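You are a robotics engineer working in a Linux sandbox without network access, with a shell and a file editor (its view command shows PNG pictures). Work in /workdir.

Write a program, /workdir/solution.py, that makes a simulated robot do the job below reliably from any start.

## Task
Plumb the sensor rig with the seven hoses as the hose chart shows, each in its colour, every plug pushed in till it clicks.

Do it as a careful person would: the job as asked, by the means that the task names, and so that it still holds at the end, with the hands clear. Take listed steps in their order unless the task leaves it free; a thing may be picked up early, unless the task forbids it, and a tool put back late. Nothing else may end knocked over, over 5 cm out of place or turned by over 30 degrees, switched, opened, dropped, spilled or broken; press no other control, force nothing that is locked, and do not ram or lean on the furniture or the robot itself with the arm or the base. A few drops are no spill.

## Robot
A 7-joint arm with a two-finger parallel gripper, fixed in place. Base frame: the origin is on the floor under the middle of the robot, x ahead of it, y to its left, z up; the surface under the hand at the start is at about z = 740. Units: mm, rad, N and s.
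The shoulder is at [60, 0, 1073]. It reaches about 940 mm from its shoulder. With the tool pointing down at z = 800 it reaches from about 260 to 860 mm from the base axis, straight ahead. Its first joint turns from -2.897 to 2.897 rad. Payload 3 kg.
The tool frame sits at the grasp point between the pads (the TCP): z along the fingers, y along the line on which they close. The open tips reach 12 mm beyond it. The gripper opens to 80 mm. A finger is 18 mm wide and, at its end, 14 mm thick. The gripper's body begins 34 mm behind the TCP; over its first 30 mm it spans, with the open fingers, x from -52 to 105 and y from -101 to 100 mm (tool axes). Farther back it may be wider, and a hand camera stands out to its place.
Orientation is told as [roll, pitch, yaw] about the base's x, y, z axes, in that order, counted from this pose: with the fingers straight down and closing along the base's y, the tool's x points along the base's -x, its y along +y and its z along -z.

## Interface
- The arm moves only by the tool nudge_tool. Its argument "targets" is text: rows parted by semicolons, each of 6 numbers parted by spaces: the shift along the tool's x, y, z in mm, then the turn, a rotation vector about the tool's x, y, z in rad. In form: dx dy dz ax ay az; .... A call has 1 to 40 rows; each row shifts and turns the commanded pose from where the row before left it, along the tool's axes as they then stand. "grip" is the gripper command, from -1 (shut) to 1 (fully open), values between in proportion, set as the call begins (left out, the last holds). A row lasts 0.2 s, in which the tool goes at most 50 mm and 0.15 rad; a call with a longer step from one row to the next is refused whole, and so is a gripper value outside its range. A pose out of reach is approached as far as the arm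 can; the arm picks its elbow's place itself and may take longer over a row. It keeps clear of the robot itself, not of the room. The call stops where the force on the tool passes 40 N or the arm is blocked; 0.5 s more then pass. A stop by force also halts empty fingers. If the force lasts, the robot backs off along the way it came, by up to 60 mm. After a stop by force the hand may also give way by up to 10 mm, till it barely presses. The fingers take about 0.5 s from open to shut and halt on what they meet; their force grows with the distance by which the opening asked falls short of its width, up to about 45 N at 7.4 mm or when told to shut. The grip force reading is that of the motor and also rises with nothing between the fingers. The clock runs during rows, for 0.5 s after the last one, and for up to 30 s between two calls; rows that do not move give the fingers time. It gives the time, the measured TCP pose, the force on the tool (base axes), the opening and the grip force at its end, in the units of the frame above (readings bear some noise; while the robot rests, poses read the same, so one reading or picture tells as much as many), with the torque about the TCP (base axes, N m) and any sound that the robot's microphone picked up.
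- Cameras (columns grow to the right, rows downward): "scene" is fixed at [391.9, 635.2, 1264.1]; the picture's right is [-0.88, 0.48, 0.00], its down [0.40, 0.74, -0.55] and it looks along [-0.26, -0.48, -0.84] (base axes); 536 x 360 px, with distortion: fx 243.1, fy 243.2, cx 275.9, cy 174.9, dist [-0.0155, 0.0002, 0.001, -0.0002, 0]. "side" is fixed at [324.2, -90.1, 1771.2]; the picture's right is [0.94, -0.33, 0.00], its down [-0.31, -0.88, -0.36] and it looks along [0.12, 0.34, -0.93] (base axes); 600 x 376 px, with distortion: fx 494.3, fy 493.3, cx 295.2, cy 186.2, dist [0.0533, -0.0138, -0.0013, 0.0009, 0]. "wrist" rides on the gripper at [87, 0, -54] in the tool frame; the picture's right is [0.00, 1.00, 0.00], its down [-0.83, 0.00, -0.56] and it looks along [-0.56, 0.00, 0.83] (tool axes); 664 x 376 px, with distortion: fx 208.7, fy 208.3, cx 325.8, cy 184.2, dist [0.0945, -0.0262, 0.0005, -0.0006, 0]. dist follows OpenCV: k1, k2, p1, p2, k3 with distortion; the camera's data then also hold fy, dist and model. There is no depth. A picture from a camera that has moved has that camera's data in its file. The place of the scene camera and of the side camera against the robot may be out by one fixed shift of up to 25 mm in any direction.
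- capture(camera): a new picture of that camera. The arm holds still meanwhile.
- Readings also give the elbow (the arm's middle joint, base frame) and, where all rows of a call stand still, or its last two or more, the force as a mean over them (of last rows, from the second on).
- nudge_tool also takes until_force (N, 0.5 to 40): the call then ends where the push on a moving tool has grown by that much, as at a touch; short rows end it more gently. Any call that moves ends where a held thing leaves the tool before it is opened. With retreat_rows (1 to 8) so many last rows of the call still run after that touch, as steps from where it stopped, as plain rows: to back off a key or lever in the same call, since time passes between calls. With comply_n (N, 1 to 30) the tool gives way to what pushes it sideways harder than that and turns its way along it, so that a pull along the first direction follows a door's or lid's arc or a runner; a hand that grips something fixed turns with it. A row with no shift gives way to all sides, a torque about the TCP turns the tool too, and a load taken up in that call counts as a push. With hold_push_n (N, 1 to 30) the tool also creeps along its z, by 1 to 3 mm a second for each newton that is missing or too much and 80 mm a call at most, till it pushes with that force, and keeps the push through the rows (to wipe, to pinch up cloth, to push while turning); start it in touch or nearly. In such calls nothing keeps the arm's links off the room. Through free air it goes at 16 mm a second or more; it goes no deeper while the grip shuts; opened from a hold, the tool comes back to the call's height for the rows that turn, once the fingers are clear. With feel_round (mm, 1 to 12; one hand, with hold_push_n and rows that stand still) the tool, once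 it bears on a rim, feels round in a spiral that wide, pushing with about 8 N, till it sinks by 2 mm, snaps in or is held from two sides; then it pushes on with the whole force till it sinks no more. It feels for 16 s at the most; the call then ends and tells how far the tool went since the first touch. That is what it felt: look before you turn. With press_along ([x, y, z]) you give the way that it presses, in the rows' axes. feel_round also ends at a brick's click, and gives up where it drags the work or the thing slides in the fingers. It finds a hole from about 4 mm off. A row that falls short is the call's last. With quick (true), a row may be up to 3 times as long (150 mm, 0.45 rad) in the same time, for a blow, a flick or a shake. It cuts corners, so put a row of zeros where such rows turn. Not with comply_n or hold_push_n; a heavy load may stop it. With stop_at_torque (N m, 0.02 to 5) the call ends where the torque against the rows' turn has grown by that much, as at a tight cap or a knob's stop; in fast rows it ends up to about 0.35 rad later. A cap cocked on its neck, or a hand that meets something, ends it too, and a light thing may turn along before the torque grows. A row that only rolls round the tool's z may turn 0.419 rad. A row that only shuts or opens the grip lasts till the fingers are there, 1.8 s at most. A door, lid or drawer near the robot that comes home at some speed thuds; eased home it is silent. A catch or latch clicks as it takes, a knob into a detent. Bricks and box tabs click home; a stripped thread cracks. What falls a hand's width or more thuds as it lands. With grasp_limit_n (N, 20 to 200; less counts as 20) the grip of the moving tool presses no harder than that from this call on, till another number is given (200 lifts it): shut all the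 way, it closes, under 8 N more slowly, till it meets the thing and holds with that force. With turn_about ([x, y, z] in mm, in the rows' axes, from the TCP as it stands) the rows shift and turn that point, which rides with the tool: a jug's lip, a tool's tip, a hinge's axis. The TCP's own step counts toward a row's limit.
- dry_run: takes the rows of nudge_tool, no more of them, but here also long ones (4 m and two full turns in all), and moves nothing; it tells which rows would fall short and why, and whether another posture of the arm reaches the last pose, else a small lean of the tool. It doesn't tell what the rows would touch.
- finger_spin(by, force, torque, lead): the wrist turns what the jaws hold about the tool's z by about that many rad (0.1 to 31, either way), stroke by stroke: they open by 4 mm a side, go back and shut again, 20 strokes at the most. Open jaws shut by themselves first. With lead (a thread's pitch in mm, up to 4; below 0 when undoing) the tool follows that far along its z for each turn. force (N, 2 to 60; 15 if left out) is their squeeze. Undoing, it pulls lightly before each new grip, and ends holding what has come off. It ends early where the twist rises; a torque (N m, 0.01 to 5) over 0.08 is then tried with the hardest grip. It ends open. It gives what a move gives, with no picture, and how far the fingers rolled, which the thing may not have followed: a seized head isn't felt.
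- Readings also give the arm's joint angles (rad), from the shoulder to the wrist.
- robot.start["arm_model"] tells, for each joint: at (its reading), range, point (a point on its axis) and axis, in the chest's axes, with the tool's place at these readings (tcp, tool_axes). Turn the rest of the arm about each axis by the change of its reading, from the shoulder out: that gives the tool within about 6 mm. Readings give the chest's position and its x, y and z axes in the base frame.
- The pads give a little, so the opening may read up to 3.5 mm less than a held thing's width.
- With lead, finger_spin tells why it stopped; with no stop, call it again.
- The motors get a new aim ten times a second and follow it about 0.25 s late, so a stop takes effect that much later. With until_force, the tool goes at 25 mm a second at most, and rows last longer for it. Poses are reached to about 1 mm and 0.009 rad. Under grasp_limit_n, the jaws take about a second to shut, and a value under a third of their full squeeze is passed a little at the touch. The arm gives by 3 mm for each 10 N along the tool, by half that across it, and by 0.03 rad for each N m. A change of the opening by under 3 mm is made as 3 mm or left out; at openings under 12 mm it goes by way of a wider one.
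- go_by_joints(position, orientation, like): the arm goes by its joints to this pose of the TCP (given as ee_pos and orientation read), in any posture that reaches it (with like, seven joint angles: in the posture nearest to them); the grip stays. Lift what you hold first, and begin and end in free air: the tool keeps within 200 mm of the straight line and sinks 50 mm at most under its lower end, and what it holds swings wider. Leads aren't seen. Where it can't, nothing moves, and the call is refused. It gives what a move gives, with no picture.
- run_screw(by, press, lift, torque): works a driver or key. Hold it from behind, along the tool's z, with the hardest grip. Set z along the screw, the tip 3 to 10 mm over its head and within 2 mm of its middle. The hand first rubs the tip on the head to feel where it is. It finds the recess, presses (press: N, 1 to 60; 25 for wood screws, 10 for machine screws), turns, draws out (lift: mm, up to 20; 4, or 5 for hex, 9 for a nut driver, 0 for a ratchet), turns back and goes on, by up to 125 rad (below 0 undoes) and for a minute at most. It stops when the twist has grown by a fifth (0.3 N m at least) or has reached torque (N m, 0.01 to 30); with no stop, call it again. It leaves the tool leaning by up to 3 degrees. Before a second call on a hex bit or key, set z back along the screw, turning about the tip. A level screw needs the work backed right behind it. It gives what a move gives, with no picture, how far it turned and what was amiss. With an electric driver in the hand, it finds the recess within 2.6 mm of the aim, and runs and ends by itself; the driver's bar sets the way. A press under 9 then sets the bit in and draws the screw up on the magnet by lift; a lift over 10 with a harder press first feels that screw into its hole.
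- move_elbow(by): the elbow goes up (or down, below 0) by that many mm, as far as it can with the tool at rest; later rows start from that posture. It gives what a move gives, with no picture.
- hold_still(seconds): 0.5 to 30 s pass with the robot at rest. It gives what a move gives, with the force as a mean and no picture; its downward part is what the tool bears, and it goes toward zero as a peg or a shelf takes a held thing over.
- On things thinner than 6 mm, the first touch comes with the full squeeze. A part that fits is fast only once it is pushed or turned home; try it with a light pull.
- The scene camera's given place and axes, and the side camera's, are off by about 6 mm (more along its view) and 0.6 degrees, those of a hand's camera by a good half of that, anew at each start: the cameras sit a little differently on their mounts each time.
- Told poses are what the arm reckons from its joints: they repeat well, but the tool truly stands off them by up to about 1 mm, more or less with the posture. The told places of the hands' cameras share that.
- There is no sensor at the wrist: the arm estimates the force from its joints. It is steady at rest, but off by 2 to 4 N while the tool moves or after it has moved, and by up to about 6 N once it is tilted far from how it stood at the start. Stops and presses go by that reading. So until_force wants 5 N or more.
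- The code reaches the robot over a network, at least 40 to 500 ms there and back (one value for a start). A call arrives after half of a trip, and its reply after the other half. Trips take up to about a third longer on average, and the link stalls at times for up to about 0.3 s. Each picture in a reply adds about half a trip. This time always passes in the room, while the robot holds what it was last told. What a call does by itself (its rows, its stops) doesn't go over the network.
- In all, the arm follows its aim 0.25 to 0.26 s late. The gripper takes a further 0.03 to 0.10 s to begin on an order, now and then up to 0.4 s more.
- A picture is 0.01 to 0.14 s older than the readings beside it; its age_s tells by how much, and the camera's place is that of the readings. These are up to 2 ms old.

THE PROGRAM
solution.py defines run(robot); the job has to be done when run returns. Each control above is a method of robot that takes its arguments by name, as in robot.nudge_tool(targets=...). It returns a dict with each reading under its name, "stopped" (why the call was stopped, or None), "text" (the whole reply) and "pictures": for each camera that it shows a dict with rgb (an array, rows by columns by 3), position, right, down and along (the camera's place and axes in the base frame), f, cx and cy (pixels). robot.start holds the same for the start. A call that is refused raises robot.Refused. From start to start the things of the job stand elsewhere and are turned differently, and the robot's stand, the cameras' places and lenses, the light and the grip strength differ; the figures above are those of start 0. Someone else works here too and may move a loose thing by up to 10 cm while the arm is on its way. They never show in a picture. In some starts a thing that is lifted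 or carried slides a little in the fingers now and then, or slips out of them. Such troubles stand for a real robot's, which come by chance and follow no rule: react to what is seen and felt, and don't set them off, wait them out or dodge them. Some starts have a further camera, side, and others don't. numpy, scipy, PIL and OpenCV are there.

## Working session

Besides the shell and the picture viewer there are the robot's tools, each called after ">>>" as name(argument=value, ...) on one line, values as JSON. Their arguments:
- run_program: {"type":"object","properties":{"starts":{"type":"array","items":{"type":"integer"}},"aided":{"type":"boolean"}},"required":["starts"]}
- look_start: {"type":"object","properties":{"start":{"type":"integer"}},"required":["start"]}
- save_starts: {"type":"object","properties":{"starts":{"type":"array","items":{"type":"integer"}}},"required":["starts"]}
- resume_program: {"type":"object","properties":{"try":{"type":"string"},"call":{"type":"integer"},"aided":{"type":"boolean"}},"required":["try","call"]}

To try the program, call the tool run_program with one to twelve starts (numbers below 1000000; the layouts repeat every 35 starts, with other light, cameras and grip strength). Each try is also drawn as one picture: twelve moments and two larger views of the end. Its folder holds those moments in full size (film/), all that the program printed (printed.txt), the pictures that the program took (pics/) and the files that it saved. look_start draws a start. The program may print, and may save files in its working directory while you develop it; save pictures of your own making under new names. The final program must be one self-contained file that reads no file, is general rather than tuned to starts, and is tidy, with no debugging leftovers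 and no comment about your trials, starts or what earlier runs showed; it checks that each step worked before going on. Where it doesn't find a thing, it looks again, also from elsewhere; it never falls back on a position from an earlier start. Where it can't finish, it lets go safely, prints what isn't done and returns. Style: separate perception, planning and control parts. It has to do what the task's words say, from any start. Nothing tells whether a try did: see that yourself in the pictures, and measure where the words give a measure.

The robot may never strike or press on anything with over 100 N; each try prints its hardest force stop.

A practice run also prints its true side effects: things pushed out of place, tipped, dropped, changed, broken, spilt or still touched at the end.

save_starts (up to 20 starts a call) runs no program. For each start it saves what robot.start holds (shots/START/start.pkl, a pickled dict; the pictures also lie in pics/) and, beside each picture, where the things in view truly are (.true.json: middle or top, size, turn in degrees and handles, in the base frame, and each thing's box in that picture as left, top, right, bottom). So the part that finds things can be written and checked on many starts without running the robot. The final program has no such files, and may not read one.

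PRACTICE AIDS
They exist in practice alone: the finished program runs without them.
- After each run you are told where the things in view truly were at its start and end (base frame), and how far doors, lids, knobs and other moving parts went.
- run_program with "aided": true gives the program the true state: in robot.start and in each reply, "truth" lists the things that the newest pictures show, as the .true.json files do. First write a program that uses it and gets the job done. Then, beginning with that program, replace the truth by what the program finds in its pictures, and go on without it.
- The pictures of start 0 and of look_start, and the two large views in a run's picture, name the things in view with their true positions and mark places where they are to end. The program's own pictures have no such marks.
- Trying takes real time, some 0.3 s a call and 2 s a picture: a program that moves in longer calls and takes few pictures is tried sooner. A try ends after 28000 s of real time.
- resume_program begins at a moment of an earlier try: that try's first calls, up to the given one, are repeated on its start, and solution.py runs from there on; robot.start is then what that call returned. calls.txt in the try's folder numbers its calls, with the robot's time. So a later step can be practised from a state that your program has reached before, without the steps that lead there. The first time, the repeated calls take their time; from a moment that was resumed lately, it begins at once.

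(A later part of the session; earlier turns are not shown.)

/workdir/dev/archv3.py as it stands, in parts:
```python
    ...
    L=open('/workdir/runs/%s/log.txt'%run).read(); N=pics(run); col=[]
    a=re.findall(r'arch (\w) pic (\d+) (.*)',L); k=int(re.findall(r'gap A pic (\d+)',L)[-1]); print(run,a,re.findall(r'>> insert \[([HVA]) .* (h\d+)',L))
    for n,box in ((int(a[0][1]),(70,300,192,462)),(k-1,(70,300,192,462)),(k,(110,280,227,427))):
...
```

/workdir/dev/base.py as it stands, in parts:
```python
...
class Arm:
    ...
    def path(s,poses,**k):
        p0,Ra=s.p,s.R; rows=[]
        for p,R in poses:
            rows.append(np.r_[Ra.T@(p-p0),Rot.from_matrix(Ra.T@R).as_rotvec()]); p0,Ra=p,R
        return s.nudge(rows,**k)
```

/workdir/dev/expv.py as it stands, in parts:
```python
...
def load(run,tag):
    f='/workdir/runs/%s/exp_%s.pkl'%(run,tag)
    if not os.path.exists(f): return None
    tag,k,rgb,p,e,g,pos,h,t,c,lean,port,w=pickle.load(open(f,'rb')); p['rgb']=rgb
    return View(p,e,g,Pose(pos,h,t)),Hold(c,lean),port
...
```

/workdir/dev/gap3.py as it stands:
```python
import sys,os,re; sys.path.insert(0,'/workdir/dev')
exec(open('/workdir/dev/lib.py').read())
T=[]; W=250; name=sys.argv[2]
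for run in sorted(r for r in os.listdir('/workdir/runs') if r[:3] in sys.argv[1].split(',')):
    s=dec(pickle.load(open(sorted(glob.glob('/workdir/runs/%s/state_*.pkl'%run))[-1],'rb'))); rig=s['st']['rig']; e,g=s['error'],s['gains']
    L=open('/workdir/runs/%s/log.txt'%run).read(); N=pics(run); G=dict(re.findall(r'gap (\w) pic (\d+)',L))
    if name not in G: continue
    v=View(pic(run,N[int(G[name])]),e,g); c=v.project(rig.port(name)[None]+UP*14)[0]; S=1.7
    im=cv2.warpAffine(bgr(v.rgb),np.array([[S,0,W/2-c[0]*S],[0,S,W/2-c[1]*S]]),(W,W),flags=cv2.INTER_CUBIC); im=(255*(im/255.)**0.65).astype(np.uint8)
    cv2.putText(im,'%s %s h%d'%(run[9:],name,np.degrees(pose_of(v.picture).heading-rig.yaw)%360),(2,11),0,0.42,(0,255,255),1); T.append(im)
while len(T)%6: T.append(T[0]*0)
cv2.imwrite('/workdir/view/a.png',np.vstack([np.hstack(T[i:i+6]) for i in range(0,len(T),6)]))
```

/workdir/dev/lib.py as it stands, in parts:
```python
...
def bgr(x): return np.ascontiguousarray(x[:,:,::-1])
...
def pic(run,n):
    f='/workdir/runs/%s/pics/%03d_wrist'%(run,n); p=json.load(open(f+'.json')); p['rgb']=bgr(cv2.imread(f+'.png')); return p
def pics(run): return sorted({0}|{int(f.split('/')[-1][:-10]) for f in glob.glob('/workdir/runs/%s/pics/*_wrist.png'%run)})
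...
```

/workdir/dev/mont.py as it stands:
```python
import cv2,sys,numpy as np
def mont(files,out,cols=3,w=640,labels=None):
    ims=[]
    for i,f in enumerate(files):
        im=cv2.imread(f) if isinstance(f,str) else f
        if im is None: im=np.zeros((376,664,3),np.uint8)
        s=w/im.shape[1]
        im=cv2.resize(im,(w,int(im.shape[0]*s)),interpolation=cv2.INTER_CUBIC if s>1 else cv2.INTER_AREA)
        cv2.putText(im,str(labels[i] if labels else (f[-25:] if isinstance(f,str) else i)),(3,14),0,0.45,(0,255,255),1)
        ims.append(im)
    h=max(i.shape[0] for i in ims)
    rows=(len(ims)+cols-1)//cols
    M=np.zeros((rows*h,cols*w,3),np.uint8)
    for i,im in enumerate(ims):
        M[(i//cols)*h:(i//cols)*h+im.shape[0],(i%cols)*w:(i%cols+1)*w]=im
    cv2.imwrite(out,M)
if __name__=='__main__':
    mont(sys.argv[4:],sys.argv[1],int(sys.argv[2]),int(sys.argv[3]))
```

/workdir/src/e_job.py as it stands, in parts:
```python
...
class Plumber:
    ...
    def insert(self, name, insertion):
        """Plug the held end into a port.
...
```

>>> run_program(starts=[648366,122067,247013,35007,932579,70008], aided=true)

```text
start 648366: the program ran to its end; ended at 866 s after 466 calls; force stops 0; side effects: none; picture: runs/053_start648366/film.png
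truly, at the start (base frame, mm): red hose middle [233.0, 501.0, 751.0]; red hose plug middle [274.0, 417.0, 754.0], turned 38.0 degrees; red hose plug middle [304.0, 440.0, 754.0], turned -142.0 degrees; white hose middle [795.0, 94.0, 751.0]; white hose plug middle [719.0, 149.0, 754.0], turned -137.0 degrees; white hose plug middle [747.0, 175.0, 754.0], turned 42.0 degrees; white hose middle [728.0, 33.0, 751.0]; white hose plug middle [652.0, 89.0, 754.0], turned -137.0 degrees; white hose plug middle [680.0, 114.0, 754.0], turned 42.0 degrees; white hose middle [662.0, -27.0, 751.0]; white hose plug middle [586.0, 28.0, 754.0], turned -137.0 degrees; white hose plug middle [614.0, 54.0, 754.0], turned 42.0 degrees; yellow hose middle [176.0, 456.0, 751.0]; yellow hose plug middle [218.0, 372.0, 754.0], turned -140.0 degrees; yellow hose plug middle [248.0, 396.0, 754.0], turned -141.0 degrees; green hose middle [346.0, 589.0, 751.0]
truly, at the end (base frame, mm): red hose middle [233.0, 501.0, 751.0]; red hose plug middle [274.0, 417.0, 754.0], turned 38.0 degrees; red hose plug middle [304.0, 440.0, 754.0], turned -142.0 degrees; white hose middle [639.0, 366.0, 837.0]; white hose plug middle [634.0, 322.0, 810.0], turned -162.0 degrees; white hose plug middle [581.0, 354.0, 810.0], turned 143.0 degrees; white hose middle [572.0, 290.0, 818.0]; white hose plug middle [675.0, 297.0, 810.0], turned 180.0 degrees; white hose plug middle [463.0, 300.0, 806.0], turned 160.0 degrees; white hose middle [662.0, -27.0, 751.0]; white hose plug middle [586.0, 28.0, 755.0], turned -138.0 degrees; white hose plug middle [614.0, 54.0, 755.0], turned 42.0 degrees; yellow hose middle [500.0, 247.0, 839.0]; yellow hose plug middle [549.0, 213.0, 796.0], turned -17.0 degrees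; yellow hose plug middle [512.0, 309.0, 806.0], turned -83.0 degrees; green hose middle [346.0, 589.0, 751.0]
_path>._Cap

seated 24ACFGHV

start 122067: the program ran to its end; ended at 1065 s after 641 calls; force stops 0; side effects: none; picture: runs/053_start122067/film.png
truly, at the start (base frame, mm): red hose middle [274.0, 555.0, 751.0]; red hose plug middle [311.0, 469.0, 754.0], turned 34.0 degrees; red hose plug middle [343.0, 491.0, 754.0], turned -145.0 degrees; white hose middle [846.0, 116.0, 751.0]; white hose plug middle [769.0, 169.0, 754.0], turned -135.0 degrees; white hose plug middle [796.0, 195.0, 754.0], turned 44.0 degrees; white hose middle [782.0, 53.0, 751.0]; white hose plug middle [704.0, 106.0, 754.0], turned -135.0 degrees; white hose plug middle [731.0, 133.0, 754.0], turned 44.0 degrees; white hose middle [717.0, -9.0, 751.0]; white hose plug middle [639.0, 44.0, 754.0], turned -135.0 degrees; white hose plug middle [666.0, 70.0, 754.0], turned 44.0 degrees; yellow hose middle [215.0, 514.0, 751.0]; yellow hose plug middle [252.0, 428.0, 754.0], turned -143.0 degrees; yellow hose plug middle [283.0, 449.0, 754.0], turned -144.0 degrees; green hose middle [393.0, 637.0, 751.0]
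truly, at the end (base frame, mm): red hose middle [274.0, 555.0, 751.0]; red hose plug middle [311.0, 469.0, 754.0], turned 34.0 degrees; red hose plug middle [342.0, 490.0, 754.0], turned -146.0 degrees; white hose middle [679.0, 389.0, 820.0]; white hose plug middle [672.0, 366.0, 809.0], turned -148.0 degrees; white hose plug middle [618.0, 396.0, 810.0], turned 120.0 degrees; white hose middle [612.0, 336.0, 818.0]; white hose plug middle [714.0, 343.0, 809.0], turned 168.0 degrees; white hose plug middle [501.0, 338.0, 805.0], turned -178.0 degrees; white hose middle [717.0, -11.0, 751.0]; white hose plug middle [639.0, 42.0, 755.0], turned 42.0 degrees; white hose plug middle [667.0, 69.0, 755.0], turned 44.0 degrees; yellow hose middle [616.0, 303.0, 844.0]; yellow hose plug middle [550.0, 348.0, 807.0], turned -153.0 degrees; yellow hose plug middle [591.0, 254.0, 795.0], turned -1.0 degrees; green hose middle [393.0, 637.0, 751.0]
white hose H-V: the grasp missed the barrel
white hose H-V: the grasp missed the barrel
white hose H-V: the grasp missed the barrel
_path>._Cap

seated 24ACFGHV

start 247013: the program ran to its end; ended at 768 s after 470 calls; force stops 0; side effects: none; picture: runs/053_start247013/film.png
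truly, at the start (base frame, mm): red hose middle [216.0, 448.0, 751.0]; red hose plug middle [262.0, 366.0, 754.0], turned 41.0 degrees; red hose plug middle [291.0, 391.0, 754.0], turned -138.0 degrees; white hose middle [794.0, 70.0, 751.0]; white hose plug middle [715.0, 122.0, 754.0], turned -135.0 degrees; white hose plug middle [742.0, 149.0, 754.0], turned 44.0 degrees; white hose middle [729.0, 7.0, 751.0]; white hose plug middle [651.0, 59.0, 754.0], turned -135.0 degrees; white hose plug middle [678.0, 86.0, 754.0], turned 44.0 degrees; white hose middle [665.0, -56.0, 751.0]; white hose plug middle [587.0, -4.0, 754.0], turned -135.0 degrees; white hose plug middle [614.0, 23.0, 754.0], turned 44.0 degrees; yellow hose middle [162.0, 400.0, 751.0]; yellow hose plug middle [208.0, 319.0, 754.0], turned -137.0 degrees; yellow hose plug middle [237.0, 344.0, 754.0], turned -137.0 degrees; green hose middle [324.0, 543.0, 751.0]
truly, at the end (base frame, mm): red hose middle [216.0, 448.0, 751.0]; red hose plug middle [262.0, 366.0, 755.0], turned 43.0 degrees; red hose plug middle [291.0, 391.0, 755.0], turned -140.0 degrees; white hose middle [650.0, 330.0, 840.0]; white hose plug middle [637.0, 290.0, 810.0], turned 171.0 degrees; white hose plug middle [590.0, 330.0, 810.0], turned 133.0 degrees; white hose middle [571.0, 267.0, 819.0]; white hose plug middle [673.0, 259.0, 810.0], turned -173.0 degrees; white hose plug middle [464.0, 297.0, 806.0], turned 151.0 degrees; white hose middle [665.0, -56.0, 751.0]; white hose plug middle [587.0, -4.0, 755.0], turned -136.0 degrees; white hose plug middle [614.0, 23.0, 755.0], turned 45.0 degrees; yellow hose middle [489.0, 240.0, 834.0]; yellow hose plug middle [535.0, 197.0, 796.0], turned -17.0 degrees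; yellow hose plug middle [514.0, 297.0, 806.0], turned -94.0 degrees; green hose middle [324.0, 543.0, 751.0]
_path>._Cap

seated 24ACFGHV

start 35007: the program ran to its end; ended at 851 s after 465 calls; force stops 0; side effects: none; picture: runs/053_start35007/film.png
truly, at the start (base frame, mm): red hose middle [260.0, 433.0, 751.0]; red hose plug middle [296.0, 346.0, 754.0], turned 34.0 degrees; red hose plug middle [327.0, 368.0, 754.0], turned -146.0 degrees; white hose middle [807.0, 20.0, 751.0]; white hose plug middle [731.0, 76.0, 754.0], turned -138.0 degrees; white hose plug middle [760.0, 101.0, 754.0], turned 41.0 degrees; white hose middle [739.0, -40.0, 751.0]; white hose plug middle [664.0, 16.0, 754.0], turned -138.0 degrees; white hose plug middle [693.0, 42.0, 754.0], turned 41.0 degrees; white hose middle [672.0, -99.0, 751.0]; white hose plug middle [597.0, -43.0, 754.0], turned -138.0 degrees; white hose plug middle [625.0, -18.0, 754.0], turned 41.0 degrees; yellow hose middle [200.0, 392.0, 751.0]; yellow hose plug middle [236.0, 306.0, 754.0], turned -144.0 degrees; yellow hose plug middle [267.0, 327.0, 754.0], turned -144.0 degrees; green hose middle [379.0, 513.0, 751.0]
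truly, at the end (base frame, mm): red hose middle [260.0, 433.0, 751.0]; red hose plug middle [295.0, 346.0, 755.0], turned 34.0 degrees; red hose plug middle [327.0, 368.0, 755.0], turned -143.0 degrees; white hose middle [654.0, 218.0, 842.0]; white hose plug middle [627.0, 188.0, 810.0], turned -176.0 degrees; white hose plug middle [586.0, 234.0, 809.0], turned 123.0 degrees; white hose middle [561.0, 188.0, 820.0]; white hose plug middle [658.0, 152.0, 810.0], turned -172.0 degrees; white hose plug middle [457.0, 219.0, 806.0], turned 162.0 degrees; white hose middle [672.0, -99.0, 751.0]; white hose plug middle [597.0, -43.0, 755.0], turned -140.0 degrees; white hose plug middle [625.0, -18.0, 755.0], turned 43.0 degrees; yellow hose middle [473.0, 159.0, 839.0]; yellow hose plug middle [513.0, 110.0, 795.0], turned -29.0 degrees; yellow hose plug middle [507.0, 212.0, 806.0], turned -108.0 degrees; green hose middle [379.0, 514.0, 751.0]
_path>._Cap

seated 24ACFGHV

start 932579: the program ran to its end; ended at 918 s after 470 calls; force stops 0; side effects: none; picture: runs/053_start932579/film.png
truly, at the start (base frame, mm): red hose middle [293.0, 384.0, 751.0]; red hose plug middle [338.0, 302.0, 754.0], turned 40.0 degrees; red hose plug middle [367.0, 326.0, 754.0], turned -139.0 degrees; white hose middle [845.0, -36.0, 751.0]; white hose plug middle [769.0, 21.0, 754.0], turned -138.0 degrees; white hose plug middle [798.0, 46.0, 754.0], turned 41.0 degrees; white hose middle [777.0, -95.0, 751.0]; white hose plug middle [702.0, -39.0, 754.0], turned -138.0 degrees; white hose plug middle [730.0, -14.0, 754.0], turned 41.0 degrees; white hose middle [710.0, -155.0, 751.0]; white hose plug middle [634.0, -99.0, 754.0], turned -138.0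 degrees; white hose plug middle [663.0, -73.0, 754.0], turned 41.0 degrees; yellow hose middle [238.0, 336.0, 751.0]; yellow hose plug middle [284.0, 255.0, 754.0], turned -138.0 degrees; yellow hose plug middle [313.0, 279.0, 754.0], turned -138.0 degrees; green hose middle [402.0, 477.0, 751.0]
truly, at the end (base frame, mm): red hose middle [293.0, 384.0, 751.0]; red hose plug middle [338.0, 302.0, 755.0], turned 44.0 degrees; red hose plug middle [367.0, 326.0, 755.0], turned -140.0 degrees; white hose middle [667.0, 226.0, 819.0]; white hose plug middle [661.0, 189.0, 809.0], turned -162.0 degrees; white hose plug middle [610.0, 224.0, 810.0], turned 132.0 degrees; white hose middle [594.0, 162.0, 819.0]; white hose plug middle [699.0, 161.0, 811.0], turned 179.0 degrees; white hose plug middle [488.0, 178.0, 806.0], turned 177.0 degrees; white hose middle [710.0, -155.0, 751.0]; white hose plug middle [634.0, -99.0, 755.0], turned -140.0 degrees; white hose plug middle [663.0, -73.0, 755.0], turned 42.0 degrees; yellow hose middle [515.0, 123.0, 835.0]; yellow hose plug middle [569.0, 86.0, 795.0], turned -1.0 degrees; yellow hose plug middle [538.0, 183.0, 806.0], turned -97.0 degrees; green hose middle [402.0, 477.0, 751.0]
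_path>._Cap

seated 24ACFGHV

start 70008: the program ran to its end; ended at 848 s after 470 calls; force stops 0; side effects: none; picture: runs/053_start70008/film.png
truly, at the start (base frame, mm): red hose middle [287.0, 479.0, 751.0]; red hose plug middle [318.0, 390.0, 754.0], turned 31.0 degrees; red hose plug middle [351.0, 410.0, 754.0], turned -149.0 degrees; white hose middle [836.0, 55.0, 751.0]; white hose plug middle [757.0, 105.0, 754.0], turned -133.0 degrees; white hose plug middle [783.0, 133.0, 754.0], turned 46.0 degrees; white hose middle [774.0, -10.0, 751.0]; white hose plug middle [694.0, 40.0, 754.0], turned -133.0 degrees; white hose plug middle [721.0, 68.0, 754.0], turned 46.0 degrees; white hose middle [711.0, -75.0, 751.0]; white hose plug middle [632.0, -25.0, 754.0], turned -133.0 degrees; white hose plug middle [658.0, 3.0, 754.0], turned 46.0 degrees; yellow hose middle [225.0, 441.0, 751.0]; yellow hose plug middle [257.0, 353.0, 754.0], turned -147.0 degrees; yellow hose plug middle [289.0, 373.0, 754.0], turned -148.0 degrees; green hose middle [411.0, 553.0, 751.0]
truly, at the end (base frame, mm): red hose middle [287.0, 479.0, 751.0]; red hose plug middle [318.0, 390.0, 754.0], turned 31.0 degrees; red hose plug middle [351.0, 410.0, 754.0], turned -149.0 degrees; white hose middle [707.0, 257.0, 851.0]; white hose plug middle [678.0, 232.0, 810.0], turned 177.0 degrees; white hose plug middle [640.0, 281.0, 809.0], turned 122.0 degrees; white hose middle [612.0, 240.0, 819.0]; white hose plug middle [707.0, 194.0, 809.0], turned 118.0 degrees; white hose plug middle [510.0, 272.0, 806.0], turned -178.0 degrees; white hose middle [712.0, -75.0, 751.0]; white hose plug middle [632.0, -25.0, 755.0], turned 47.0 degrees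; white hose plug middle [658.0, 3.0, 755.0], turned 47.0 degrees; yellow hose middle [523.0, 209.0, 844.0]; yellow hose plug middle [560.0, 160.0, 796.0], turned -25.0 degrees; yellow hose plug middle [559.0, 263.0, 806.0], turned -106.0 degrees; green hose middle [411.0, 553.0, 751.0]
_path>._Cap

seated 24ACFGHV
```

```bash
cd /workdir; python3 dev/gap3.py 053 2; cp view/a.png view/g2.png; python3 dev/gap3.py 053 A; cp view/a.png view/gA.png; python3 dev/gap3.py 053 C; cp view/a.png view/gC.png
cat > dev/arch4.py <<'EOF'
import sys,os,re; sys.path.insert(0,'/workdir/dev')
exec(open('/workdir/dev/lib.py').read())
T=[]
for run in sorted(r for r in os.listdir('/workdir/runs') if r[:3]==sys.argv[1]):
    L=open('/workdir/runs/%s/log.txt'%run).read(); N=pics(run)
    a=re.findall(r'arch (\w) pic (\d+) (.*)',L); print(run,a,re.findall(r'>> insert \[([HVA2C]) .* (h\d+)',L))
    im=bgr(pic(run,N[int(a[-1][1])])['rgb']); im=(255*(im/255.)**0.8).astype(np.uint8)
    im=cv2.resize(im[70:300,192:462],(500,425),interpolation=cv2.INTER_CUBIC); cv2.putText(im,run[9:],(2,11),0,0.4,(0,255,255),1); T.append(im)
while len(T)%3: T.append(T[0]*0)
cv2.imwrite('/workdir/view/a.png',np.vstack([np.hstack(T[i:i+3]) for i in range(0,len(T),3)]))
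EOF
python3 dev/arch4.py 053
python3 -c "
import cv2,numpy as np
cv2.imwrite('view/b.png',np.vstack([cv2.imread('view/g%s.png'%k) for k in 'AC2']))"
```

```text
053_start122067 [('2', '109', 'normal -6 z 79')] [('H', 'h138'), ('H', 'h118'), ('V', 'h178'), ('A', 'h78'), ('C', 'h118'), ('2', 'h358')]
053_start247013 [('2', '78', 'normal -11 z 79')] [('H', 'h131'), ('V', 'h181'), ('A', 'h131'), ('C', 'h121'), ('2', 'h1')]
053_start35007 [('2', '79', 'normal 3 z 80')] [('H', 'h139'), ('V', 'h179'), ('A', 'h129'), ('C', 'h119'), ('2', 'h359')]
053_start648366 [('2', '81', 'normal -9 z 78')] [('H', 'h131'), ('V', 'h181'), ('A', 'h81'), ('C', 'h111'), ('2', 'h1')]
053_start70008 [('2', '81', 'normal 7 z 78')] [('H', 'h72'), ('V', 'h182'), ('A', 'h132'), ('C', 'h112'), ('2', 'h2')]
053_start932579 [('2', '78', 'normal -7 z 79')] [('H', 'h135'), ('V', 'h185'), ('A', 'h125'), ('C', 'h115'), ('2', 'h355')]
```

View /workdir/view/b.png

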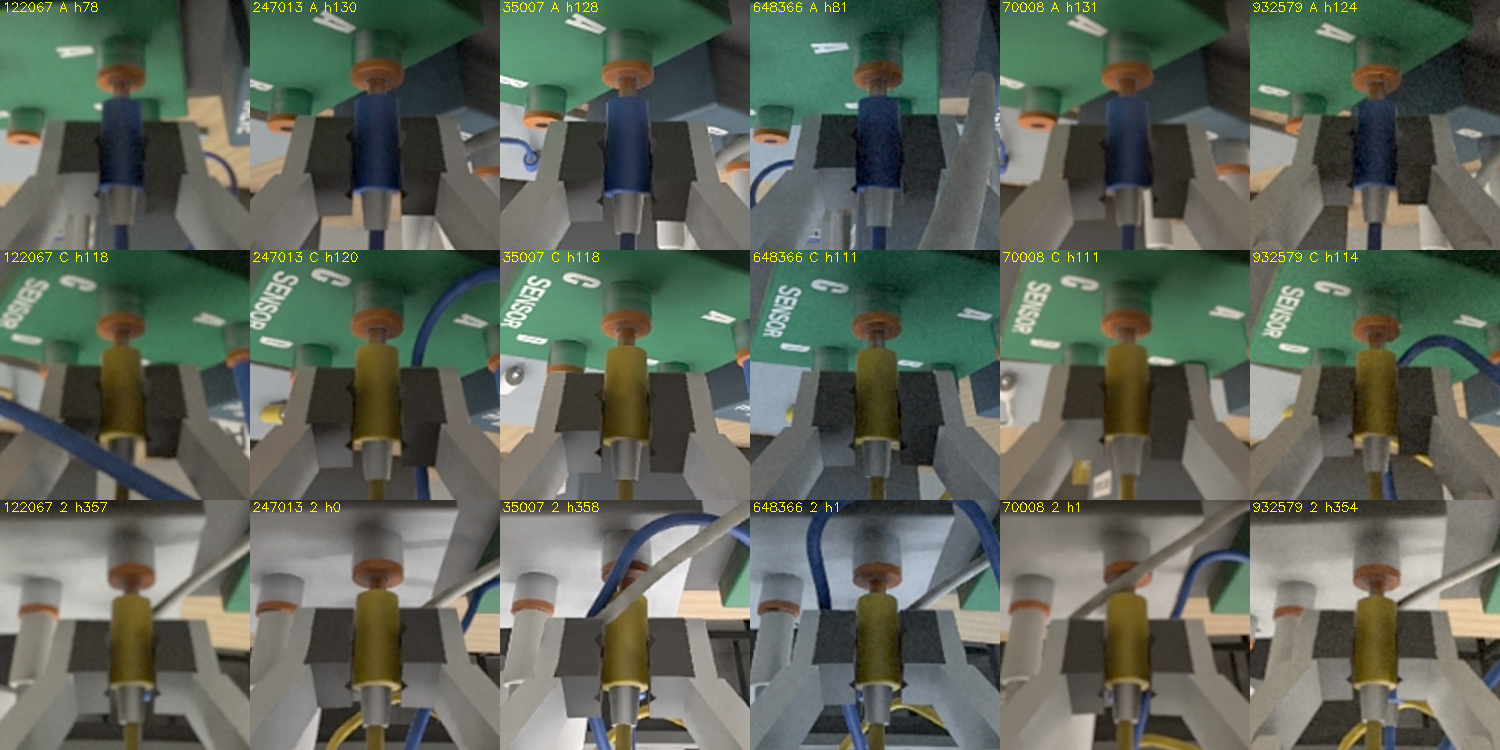

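View /workdir/view/a.png

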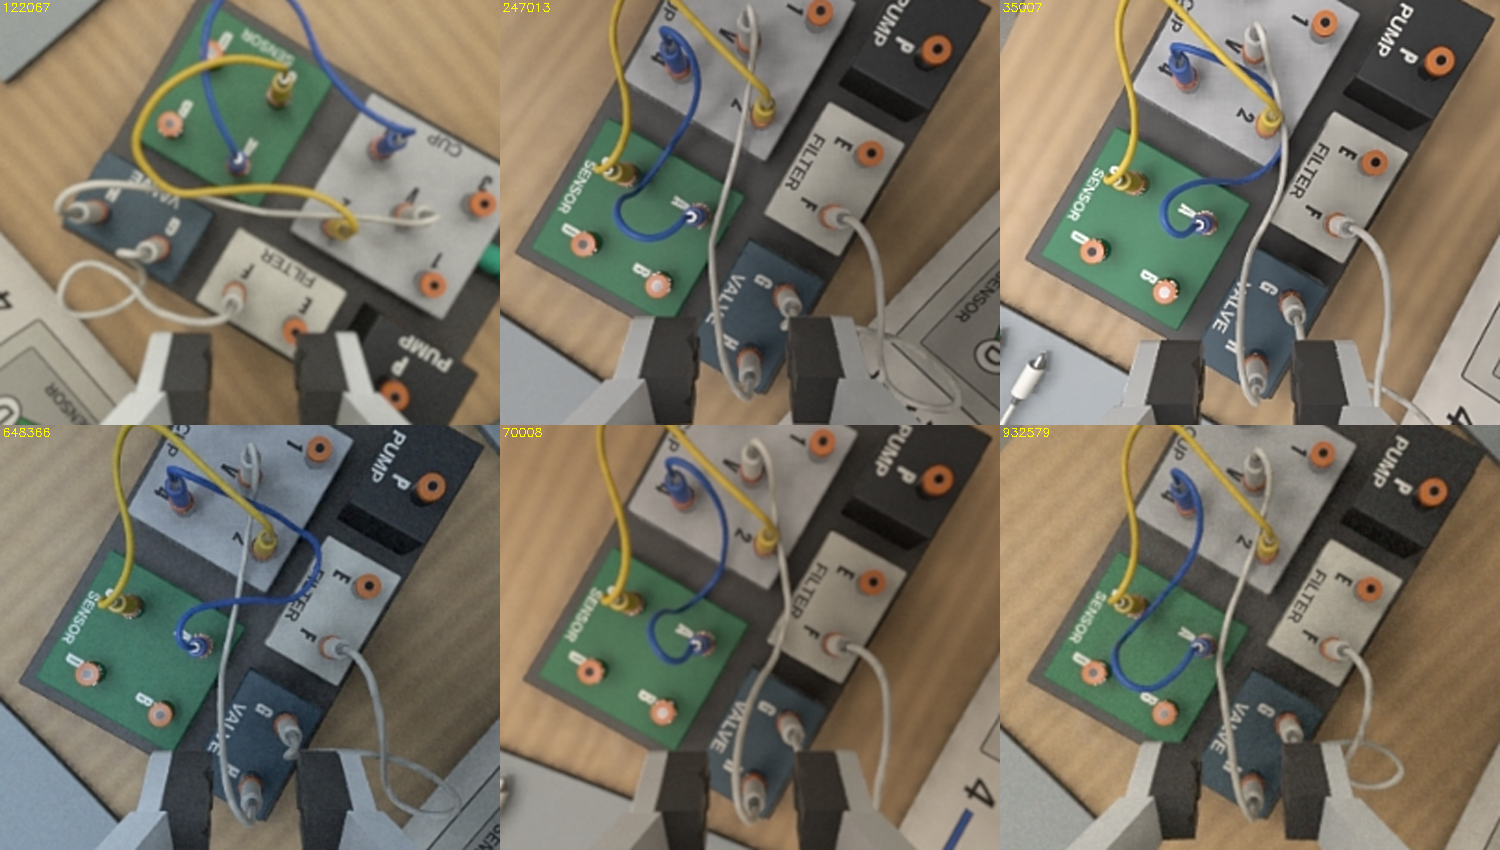

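```bash
cd /workdir; grep -n -E "lay_out|>> insert|TROUBLE|measure|pick|set_down|unplug|loose_plugs|caught|plan_set" runs/053_start122067/log.txt | cut -c1-230 | sed -n 1,60p; cat dev/pv.py; cat dev/lay.sh; cat dev/go_lay.tpl
```

```text
11:  30.4 loose_plugs  -> [Plug([ 25 230  14] h243 r-0) Plug([ 59 212  14] h243 r-0)]
12:  30.4 loose_plugs  -> [Plug([ -5 245  14] h243 r-0) Plug([-39 262  14] h243 r-0)]
13:  30.4 loose_plugs  -> [Plug([123 180  14] h245 r-0) Plug([ 89 197  14] h243 r-0)]
14:  30.4 loose_plugs  -> [Plug([154 164  14] h244 r-0) Plug([187 148  14] h243 r-0)]
15:  30.4 loose_plugs  -> [Plug([  14 -330   14] h69 r0) Plug([ -73 -302   14] h70 r0) Plug([ -23 -318   14] h70 r0) Plug([-109 -290   14] h72 r0) Plug([-159 -274   14] h72 r0) Plug([-195 -263   14] h71 r0)]
20:  60.5 loose_plugs  -> [Plug([  13 -329   14] h72 r0) Plug([ -23 -317   14] h73 r0) Plug([ -73 -302   14] h72 r0) Plug([-109 -290   14] h70 r0) Plug([-159 -274   14] h72 r0) Plug([-195 -263   14] h71 r0)]
23:  71.1 measure Plug([ -23 -318   14] h73 r0) true d [1.3 0.2 0.4] rise 0 side 0.89 pic 14
26:  78.0 pick  -> Plug([ -23 -318   14] h73 r0)
27:  78.0 >> lay_out [Ins(Pose([ 121 -148   80] h138 t20)) Plug([  -8 -323   14] h238 r0)] call 51 q [0.1 1.2 0.  1.  0.6 1.3 0.9] skew 0.00
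28: 105.0 >> insert [G Ins(Pose([ 121 -148   80] h138 t20))] call 57 q [ 0.5  0.6  0.1  1.7 -0.2  0.5  0.4] skew 0.09
43: 160.6 loose_plugs  -> [Plug([  26 -365   14] h228 r-0) Plug([ -73 -302   14] h71 r0) Plug([-109 -290   14] h70 r0) Plug([-159 -275   14] h72 r0) Plug([-195 -263   14] h72 r0)]
46: 170.4 measure Plug([  25 -364   16] h230 r0) true d [ 0.9 -1.7 -0.1] rise 0 side 1.18 pic 22
49: 177.5 pick  -> Plug([  25 -364   16] h230 r0)
51: 192.6 >> insert [F Ins(Pose([120 -85  82] h138 t20))] call 113 q [ 0.7  0.4 -0.1  1.8 -0.1  0.6  0.4] skew 0.05
64: 242.3 loose_plugs  -> [Plug([-159 -274   14] h72 r0) Plug([-109 -290   14] h71 r0) Plug([-195 -263   14] h71 r0) Plug([ -72 -302   14] h72 r0)]
67: 252.7 measure Plug([-109 -290   15] h72 r0) true d [0.8 0.2 1.1] rise 0 side 1.07 pic 30
70: 259.9 pick  -> Plug([-109 -290   15] h72 r0)
71: 259.9 >> lay_out [Ins(Pose([ 123 -198   78] h138 t20)) Plug([ -52 -335   14] h223 r0)] call 158 q [ 0.1  1.  -0.2  1.3  0.6  1.3  0.6] skew 0.13
72: 287.8 >> insert [H Ins(Pose([ 123 -198   78] h138 t20))] call 164 q [ 0.5  0.7 -0.   1.6 -0.   0.5  0.2] skew 0.03
85: 334.6 loose_plugs  -> [Plug([  56 -337   14] h210 r-0) Plug([-159 -274   14] h72 r0) Plug([-195 -262   14] h72 r0)]
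88: 342.4 measure Plug([  54 -336   17] h212 r-6) true d [ 0.3 -1.9  0.1] rise 9 side 1.38 pic 38
93: 353.2 pick  -> Plug([  54 -336   17] h212 r-6)
94: 353.2 plan_set_down  -> Plug([ -39 -349   14] h228 r0)
96: 382.4 set_down  -> None
101: 390.3 loose_plugs  -> [Plug([  37 -308   14] h196 r-0) Plug([-158 -274   14] h72 r0)]
104: 397.7 measure Plug([  34 -308   18] h199 r-9) true d [ 0.4 -1.   0.2] rise 12 side 1.28 pic 44
105: 406.4 pick TROUBLE the grasp missed the barrel Pose([  32 -309   24] h199 t9)
106: 406.4 plug_next TROUBLE the grasp missed the barrel Pose([  32 -309   24] h199 t9)
116: 436.5 loose_plugs  -> [Plug([  81 -275    6] h189 r-0)]
119: 443.3 measure Plug([  79 -274   12] h198 r-34) true d [-0.4 -1.4 -0.2] rise 27 side 1.42 pic 51
122: 460.2 pick TROUBLE the grasp missed the barrel Pose([  68 -278   22] h198 t34)
123: 460.2 plug_next TROUBLE the grasp missed the barrel Pose([  68 -278   22] h198 t34)
133: 490.6 loose_plugs  -> [Plug([  91 -277    6] h188 r-0)]
136: 498.8 measure Plug([  89 -274   12] h198 r-24) true d [ 1.  -1.3 -0.2] rise 27 side 1.41 pic 59
137: 510.1 pick TROUBLE the grasp missed the barrel Pose([  86 -275   30] h198 t39)
138: 510.1 plug_next TROUBLE the grasp missed the barrel Pose([  86 -275   30] h198 t39)
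145: 552.2 unplug  -> None
146: 552.2 >> lay_out [Ins(Pose([ 112 -192   85] h118 t20)) Plug([  -8 -372   14] h238 r0)] call 343 q [ 0.5  0.7  0.   1.7 -0.2  0.4  0.3] skew 0.04
147: 583.3 >> insert [H Ins(Pose([ 112 -192   85] h118 t20))] call 349 q [ 0.5  0.7 -0.1  1.6 -0.2  0.6  0.7] skew 0.01
162: 637.9 loose_plugs  -> [Plug([ -10 -368   14] h243 r-0)]
165: 646.1 measure Plug([ -12 -368   16] h240 r0) true d [ 0.8 -1.6 -0.4] rise 0 side 1.27 pic 69
168: 653.2 pick  -> Plug([ -12 -368   16] h240 r0)
170: 666.4 >> insert [V Ins(Pose([17  0 78] h178 t20))] call 404 q [ 0.4  0.1  0.3  2.3  0.3  0.4 -0.6] skew 0.24
183: 711.2 loose_plugs  -> [Plug([ 89 196  14] h244 r-0) Plug([123 179  14] h244 r-0)]
186: 721.7 measure Plug([ 89 196  15] h243 r0)  side 0.85 pic 77
189: 728.5 pick  -> Plug([ 89 196  15] h243 r0)
190: 728.5 >> lay_out [Ins(Pose([  25 -135   68] h78 t20)) Plug([ -13 -335   14] h259 r0)] call 447 q [ 1.   0.9  0.2  1.6 -0.8  1.3 -0.5] skew 0.19
191: 763.2 >> insert [A Ins(Pose([  25 -135   68] h78 t20))] call 453 q [ 1.1  0.5 -0.6  1.9 -0.1  0.6  1.3] skew 0.51
207: 811.2 loose_plugs  -> [Plug([ -31 -358   14] h240 r-0)]
210: 818.9 measure Plug([ -31 -358   15] h241 r0)  side 0.87 pic 86
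213: 825.7 pick  -> Plug([ -31 -358   15] h241 r0)
215: 839.9 >> insert [4 Ins(Pose([-16 -36  78] h188 t20))] call 504 q [ 0.4  0.   0.2  2.3  0.4  0.5 -1. ] skew 0.09
228: 884.2 loose_plugs  -> [Plug([-39 262  14] h243 r-0) Plug([ -5 245  14] h242 r-0)]
232: 894.1 measure Plug([ -6 244  15] h243 r0) true d [ 0.6 -0.8 -0.4] rise 0 side 0.91 pic 94
235: 901.1 pick  -> Plug([ -6 244  15] h243 r0)
236: 901.1 >> lay_out [Ins(Pose([ -22 -134   68] h118 t20)) Plug([ -25 -339   14] h271 r0)] call 549 q [ 1.2  0.7  0.1  1.9 -0.7  1.2 -0.4] skew 0.14
237: 936.2 >> insert [C Ins(Pose([ -22 -134   68] h118 t20))] call 555 q [ 1.   0.4 -0.6  2.2  0.1  0.3  0.5] skew 0.54
255: 991.8 loose_plugs  -> [Plug([  -9 -364   14] h283 r-0)]
258:1001.1 measure Plug([ -10 -362   17] h283 r0) true d [ 1.9 -1.1 -0.8] rise 0 side 0.90 pic 103
261:1008.3 pick  -> Plug([ -10 -362   17] h283 r0)
import sys; sys.path.insert(0,'/workdir/dev')
exec(open('/workdir/dev/lib.py').read())
run=sys.argv[1]; N=pics(run); T=[]
for k in sys.argv[2:]:
    im=bgr(pic(run,N[int(k)])['rgb']); im=(255*(im/255.)**0.8).astype(np.uint8); cv2.putText(im,k,(3,14),0,0.5,(0,255,255),1); T.append(im)
while len(T)%2: T.append(T[0]*0)
cv2.imwrite('/workdir/view/a.png',np.vstack([np.hstack(T[i:i+2]) for i in range(0,len(T),2)]))
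cd /workdir; sed "s/__MOVE__/$3/" dev/go_lay.tpl > /tmp/go.py; python3 dev/res.py $1 $2 plug_next /tmp/go.py; sh dev/mk.sh src/x_log.py src/x_resume.py; date
def far(tag):
    p=_S['p']; r=p.arm.robot.capture(camera='side'); c=p.arm.pose.position
    T=[t for t in r.get('truth') or [] if 'white hose plug' in t['name']]
    L('FAR',tag,_f(p.arm.pose),[(p.rig.to_rig(np.array(t['centre'])).round().astype(int).tolist(),t['tilt']) for t in T if p.rig.to_rig(np.array(t['centre']))[1]<-230 and p.rig.to_rig(np.array(t['centre']))[0]>-115])
_mv=Arm.move
def _move(s,*poses,**k):
    if len(poses)==4 and k.get('speed')==100:
        a,b,c,d=poses
        __MOVE__
        far('end'); _mv(s,d.shifted(UP*-60),speed=80); far('low'); return 1/0
    else: _mv(s,*poses,**k)
Arm.move=_move
def go(p,args):
    try: p.plug_next('white')
    except ZeroDivisionError: pass
```

```bash
cd /workdir; for r in runs/04[5-9]* runs/05[1-3]*; do [ -f $r/log.txt ] && python3 - $r <<'EOF'
import sys,re
L=open(sys.argv[1]+'/log.txt').read()
m=re.findall(r'>> lay_out \[Ins\(Pose\(\[([^\]]*)\] h(\d+) t(\d+)\)\) Plug\(\[([^\]]*)\] h(\d+)',L)
if len(m)>1:
    p,h,t,q,hq=m[1]; turn=(int(h)-(int(hq)+180)+180)%360-180
    if abs(turn)>60: print(sys.argv[1][5:],int(sys.argv[1].split('start')[1])%35,'port',p.split(),'h',h,'far',q.split(),hq,'turn',turn,'troubles',L.count('TROUBLE'),'setdowns',L.count('set_down  ->'))
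EOF
done
```

```text
045_start280021 21 port ['120', '-195', '82'] h 139 far ['57', '-398', '14'] 257 turn 62 troubles 0 setdowns 0
045_start420034 34 port ['122', '-201', '76'] h 132 far ['-26', '-359', '14'] 233 turn 79 troubles 28 setdowns 0
045_start486886 1 port ['117', '-195', '82'] h 133 far ['-16', '-366', '14'] 236 turn 77 troubles 2 setdowns 2
049_start146719 34 port ['122', '-201', '76'] h 132 far ['-26', '-359', '14'] 233 turn 79 troubles 2 setdowns 0
049_start196735 0 port ['121', '-197', '80'] h 135 far ['38', '-393', '14'] 252 turn 63 troubles 0 setdowns 0
049_start441003 3 port ['119', '-196', '80'] h 133 far ['16', '-384', '14'] 245 turn 68 troubles 0 setdowns 0
049_start464906 1 port ['117', '-195', '82'] h 133 far ['-16', '-366', '14'] 236 turn 77 troubles 0 setdowns 0
049_start932579 4 port ['122', '-199', '77'] h 135 far ['3', '-378', '14'] 242 turn 73 troubles 1 setdowns 0
051_start122067 22 port ['123', '-198', '78'] h 138 far ['-52', '-335', '14'] 223 turn 95 troubles 1 setdowns 0
051_start146719 34 port ['122', '-201', '76'] h 132 far ['-26', '-359', '14'] 233 turn 79 troubles 0 setdowns 0
051_start247013 18 port ['117', '-195', '82'] h 131 far ['13', '-383', '14'] 245 turn 66 troubles 0 setdowns 0
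051_start648366 26 port ['117', '-195', '82'] h 131 far ['-27', '-358', '14'] 232 turn 79 troubles 2 setdowns 0
051_start932579 4 port ['122', '-199', '77'] h 135 far ['3', '-378', '14'] 242 turn 73 troubles 0 setdowns 0
052_start122067 22 port ['123', '-198', '78'] h 138 far ['-53', '-335', '14'] 223 turn 95 troubles 7 setdowns 2
052_start247013 18 port ['117', '-195', '82'] h 131 far ['13', '-383', '14'] 245 turn 66 troubles 0 setdowns 0
052_start648366 26 port ['117', '-195', '82'] h 131 far ['-27', '-358', '14'] 232 turn 79 troubles 1 setdowns 0
052_start914041 16 port ['123', '-197', '78'] h 140 far ['40', '-394', '14'] 252 turn 68 troubles 0 setdowns 0
053_start122067 22 port ['123', '-198', '78'] h 138 far ['-52', '-335', '14'] 223 turn 95 troubles 6 setdowns 2
053_start247013 18 port ['117', '-195', '82'] h 131 far ['13', '-383', '14'] 245 turn 66 troubles 0 setdowns 0
053_start648366 26 port ['117', '-195', '82'] h 131 far ['-27', '-358', '14'] 232 turn 79 troubles 1 setdowns 0
053_start932579 4 port ['122', '-199', '77'] h 135 far ['3', '-378', '14'] 242 turn 73 troubles 0 setdowns 0
```

```bash
cd /workdir; cat dev/lib.py; cat > dev/drift5.py <<'EOF'
import sys,re,os,numpy as np
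R=[]
for run in sorted(r for r in os.listdir('/workdir/runs') if r[:3] in sys.argv[1].split(',')):
    if not os.path.exists('/workdir/runs/%s/log.txt'%run): continue
    L=open('/workdir/runs/%s/log.txt'%run).read()
    for m in re.finditer(r'>> lay_out \[Ins\(Pose\(\[([^\]]*)\] h(\d+) t(\d+)\)\) Plug\(\[([^\]]*)\] h(\d+)',L):
        rest=L[m.end():]; i=re.search(r'>> insert \[(\w)',rest); f=re.search(r'measure Plug\(\[([^\]]*)\] h(\d+) r(-?\d+)',rest)
        if not(i and f): continue
        q=np.array(m[4].split(),float); a=np.array(f[1].split(),float); turn=(int(m[2])-(int(m[5])+180)+180)%360-180
        R.append((i[1],turn,np.linalg.norm((a-q)[:2]),run[:3],int(run.split('start')[1])%35,q[:2],a))
for n in sorted(set(r[0] for r in R)):
    print(n,' '.join('%d:%d'%(r[1],r[2])+('(L%d)'%r[4] if r[2]>70 else '') for r in sorted(R,key=lambda r:r[1]) if r[0]==n))
EOF
python3 dev/drift5.py 049,051,052,053; echo; python3 dev/drift5.py 045
```

```text
import sys,pickle,glob,json,time; sys.path.insert(0,'/workdir/dev')
for f in ('a_head','b_see','c_plan','d_arm','e_job'): exec(open('/workdir/src/%s.py'%f).read())
from mont import mont
def bgr(x): return np.ascontiguousarray(x[:,:,::-1])
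_C=np.column_stack([[0,1,0],[-0.83,0,-0.56],[-0.56,0,0.83]]); _C=_C/np.linalg.norm(_C,axis=0)
def pic(run,n):
    f='/workdir/runs/%s/pics/%03d_wrist'%(run,n); p=json.load(open(f+'.json')); p['rgb']=bgr(cv2.imread(f+'.png')); return p
def pics(run): return sorted({0}|{int(f.split('/')[-1][:-10]) for f in glob.glob('/workdir/runs/%s/pics/*_wrist.png'%run)})
def pose_of(p):
    T=np.column_stack([p[k] for k in ('right','down','along')])@_C.T
    return Pose(np.array(p['position'])-T@CAMERA,np.arctan2(T[0,1],-T[1,1]),np.arctan2(-T[2,0],-T[2,2]))
def calib(run):
    V=[View(pic(run,n)) for n in pics(run)[1:5]]; rig=max((find_rig(v) for v in V[:2]),key=lambda f:f[0])[1]
    rig,e,n=fit_rig(V,rig,np.zeros(6),True); return rig,e,colour_gains(V,rig)
np.set_printoptions(precision=1,suppress=True,linewidth=200)
def dec(x):
    if isinstance(x,tuple) and len(x)==2 and isinstance(x[0],str) and isinstance(x[1],dict):
        o=object.__new__(globals()[x[0]]); o.__dict__.update({k:dec(v) for k,v in x[1].items()}); return o
    if isinstance(x,list): return [dec(y) for y in x]
    if isinstance(x,dict): return {k:dec(v) for k,v in x.items()}
    return x
def state(run,call,tag): return dec(pickle.load(open('/workdir/runs/%s/state_%04d_%s.pkl'%(run,call,tag),'rb')))
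1 -30:32 -29:34 -28:33 -26:28 -25:26 -23:30 -23:30 -19:24 -12:29 -9:21 9:17 12:19
3 -5:14 -4:18 -4:18 -3:15 -2:15 -1:21 0:16 2:13 2:13 3:24 3:13 15:74(L14)
A -11:32 -1:28 -1:29 -1:27 0:28 16:18 23:34 28:37 29:35 29:31 29:36 31:36 32:36 33:36 36:34 36:34 42:36 44:36
C 12:11 12:9 12:10 13:11 13:7 13:10 13:6 13:10 14:11 14:13 15:6 15:6 15:5 17:6 17:6 19:2 23:4 27:27
G 38:33 48:27 48:30 50:26 51:26 51:26 55:34 57:31 57:31 57:30 59:35 59:31 60:31 62:34 64:33 64:37 64:36 64:39 67:33 67:35 67:35 68:34 70:31 70:35 77:45 80:38 80:36 80:52
H -16:98(L8) -16:15 -13:17 -10:12 20:13 41:39 51:34 51:35 51:34 56:41 59:55 60:3 60:5 63:36 66:43 66:37 66:36 68:26 68:31 73:30 73:31 73:37 77:40 79:36 79:36 79:34 79:41 79:42 95:45 95:105(L22) 95:106(L22)
P -70:32 -63:36 -61:33 -59:33 -59:35 -59:33 -58:31 -58:31 -4:18 4:18 4:21 6:22

1 -28:25 -28:30 -25:28 -25:30 -23:31 -22:26 -13:25 -2:24 7:17 8:20 15:12 18:24
3 -10:17 -5:14 -4:13 -3:16 0:8 0:12 2:9 2:16 3:13 3:13 3:10 9:7
A -11:36 0:28 8:24 13:15 17:28 23:34 23:35 24:34 25:33 26:34 28:29 30:31
C -27:33 0:22 6:14 10:10 10:11 13:8 13:12 15:5 15:642(L1) 16:26 17:5 17:4 28:0
G 26:26 45:36 46:28 48:29 51:38 52:41 56:39 57:37 58:34 67:38 68:49 79:54
H -10:18 -9:13 26:26 26:28 32:30 35:22 38:33 51:37 57:34 62:46 77:55 79:575(L34)
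P -62:42 -60:41 -60:41 -60:42 -60:40 -59:43 -59:39 -58:50 -54:80(L31) -1:20 4:23 6:22
```

```bash
cd /workdir; cat dev/t_plan.py; ls shots | head -60; python3 - <<'EOF'
import pickle
W=pickle.load(open('/workdir/dev/worlds.pkl','rb')); print(type(W),len(W))
EOF
```

```text
exec(open('/workdir/dev/lib.py').read())
def F(r,x): return '(%d %d h%d)'%(*r.to_rig(x.centre)[:2],np.degrees(heading_of(x.axis)-r.yaw)%360)
R={}
class A:
    def reaches(s,*a): return True
    def over(s,p): return [p]
for run in sys.argv[1:]:
    seen=set(); out=[]
    for f in sorted(glob.glob('/workdir/runs/%s/state_*_plug_next.pkl'%run)):
        s=dec(pickle.load(open(f,'rb'))); st=s['st']; colour=s['args'][0]
        if st['hose'] in seen: continue
        seen.add(st['hose']); p=object.__new__(Plumber); p.__dict__.update(st); p.arm=A(); r=p.rig; t=time.time()
        k=p.choose_plug(colour); t=time.time()-t
        if k is None: continue
        ends=p.hose_ends(colour,k); curl=curl_of(k,ends); hold=lying_hold(deg(45))
        c,name,pl=plan_lay_out(r,p.ways_in(hold),k,curl,p.mats,p.obstacles(ends),p.loose(ends))
        u=unwound(landing(pl)); i=p.plan_insertion(name,hold,lambda h:dragging(unwound(h)-u,curl)).home
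        P=r.port(name); b=heading_of(pl.axis)+DRAWN_ROUND*(unwound(i)-u); fin=P+220*level(b); old=sorted(glob.glob('/workdir/runs/%s/state_*_lay_out.pkl'%run)); old=[dec(pickle.load(open(o,'rb'))) for o in old if o>f][0]['args']
        out.append('\n   %s was %s i%d e%d m%d -> m%d '%(st['hose'],F(r,old[1]),np.degrees(old[0].home.heading-r.yaw)%360,np.degrees(unwound(old[0].home)-unwound(landing(old[1])))*curl,p.mats.outside(old[1].centre+220*DRAWN_ROUND*(unwound(old[0].home)-unwound(landing(old[1])))*level(heading_of(old[1].axis)+np.pi/2)),p.mats.outside(fin))+'x%d%s>%s%s i%d/%d e%d c%d'%(r.to_rig(k.centre)[0],'RoL'[int(curl)+1],name,F(r,pl),np.degrees(i.heading-r.yaw)%360,np.degrees(i.tilt),np.degrees(unwound(i)-u)*curl,c))
    print(run,'  '.join(out))
0
1
10
100003
11
12
1234
13
14
15
16
17
18
19
2
20
21
22
23
24
25
250001
26
27
28
29
3
30
31
32
33
333333
34
35
36
37
38
39
4
40
400040
41
5
50021
523456
6
63
65
654321
66
69
7
700777
8
812345
88
9
900001
9001
<class 'dict'> 8
```

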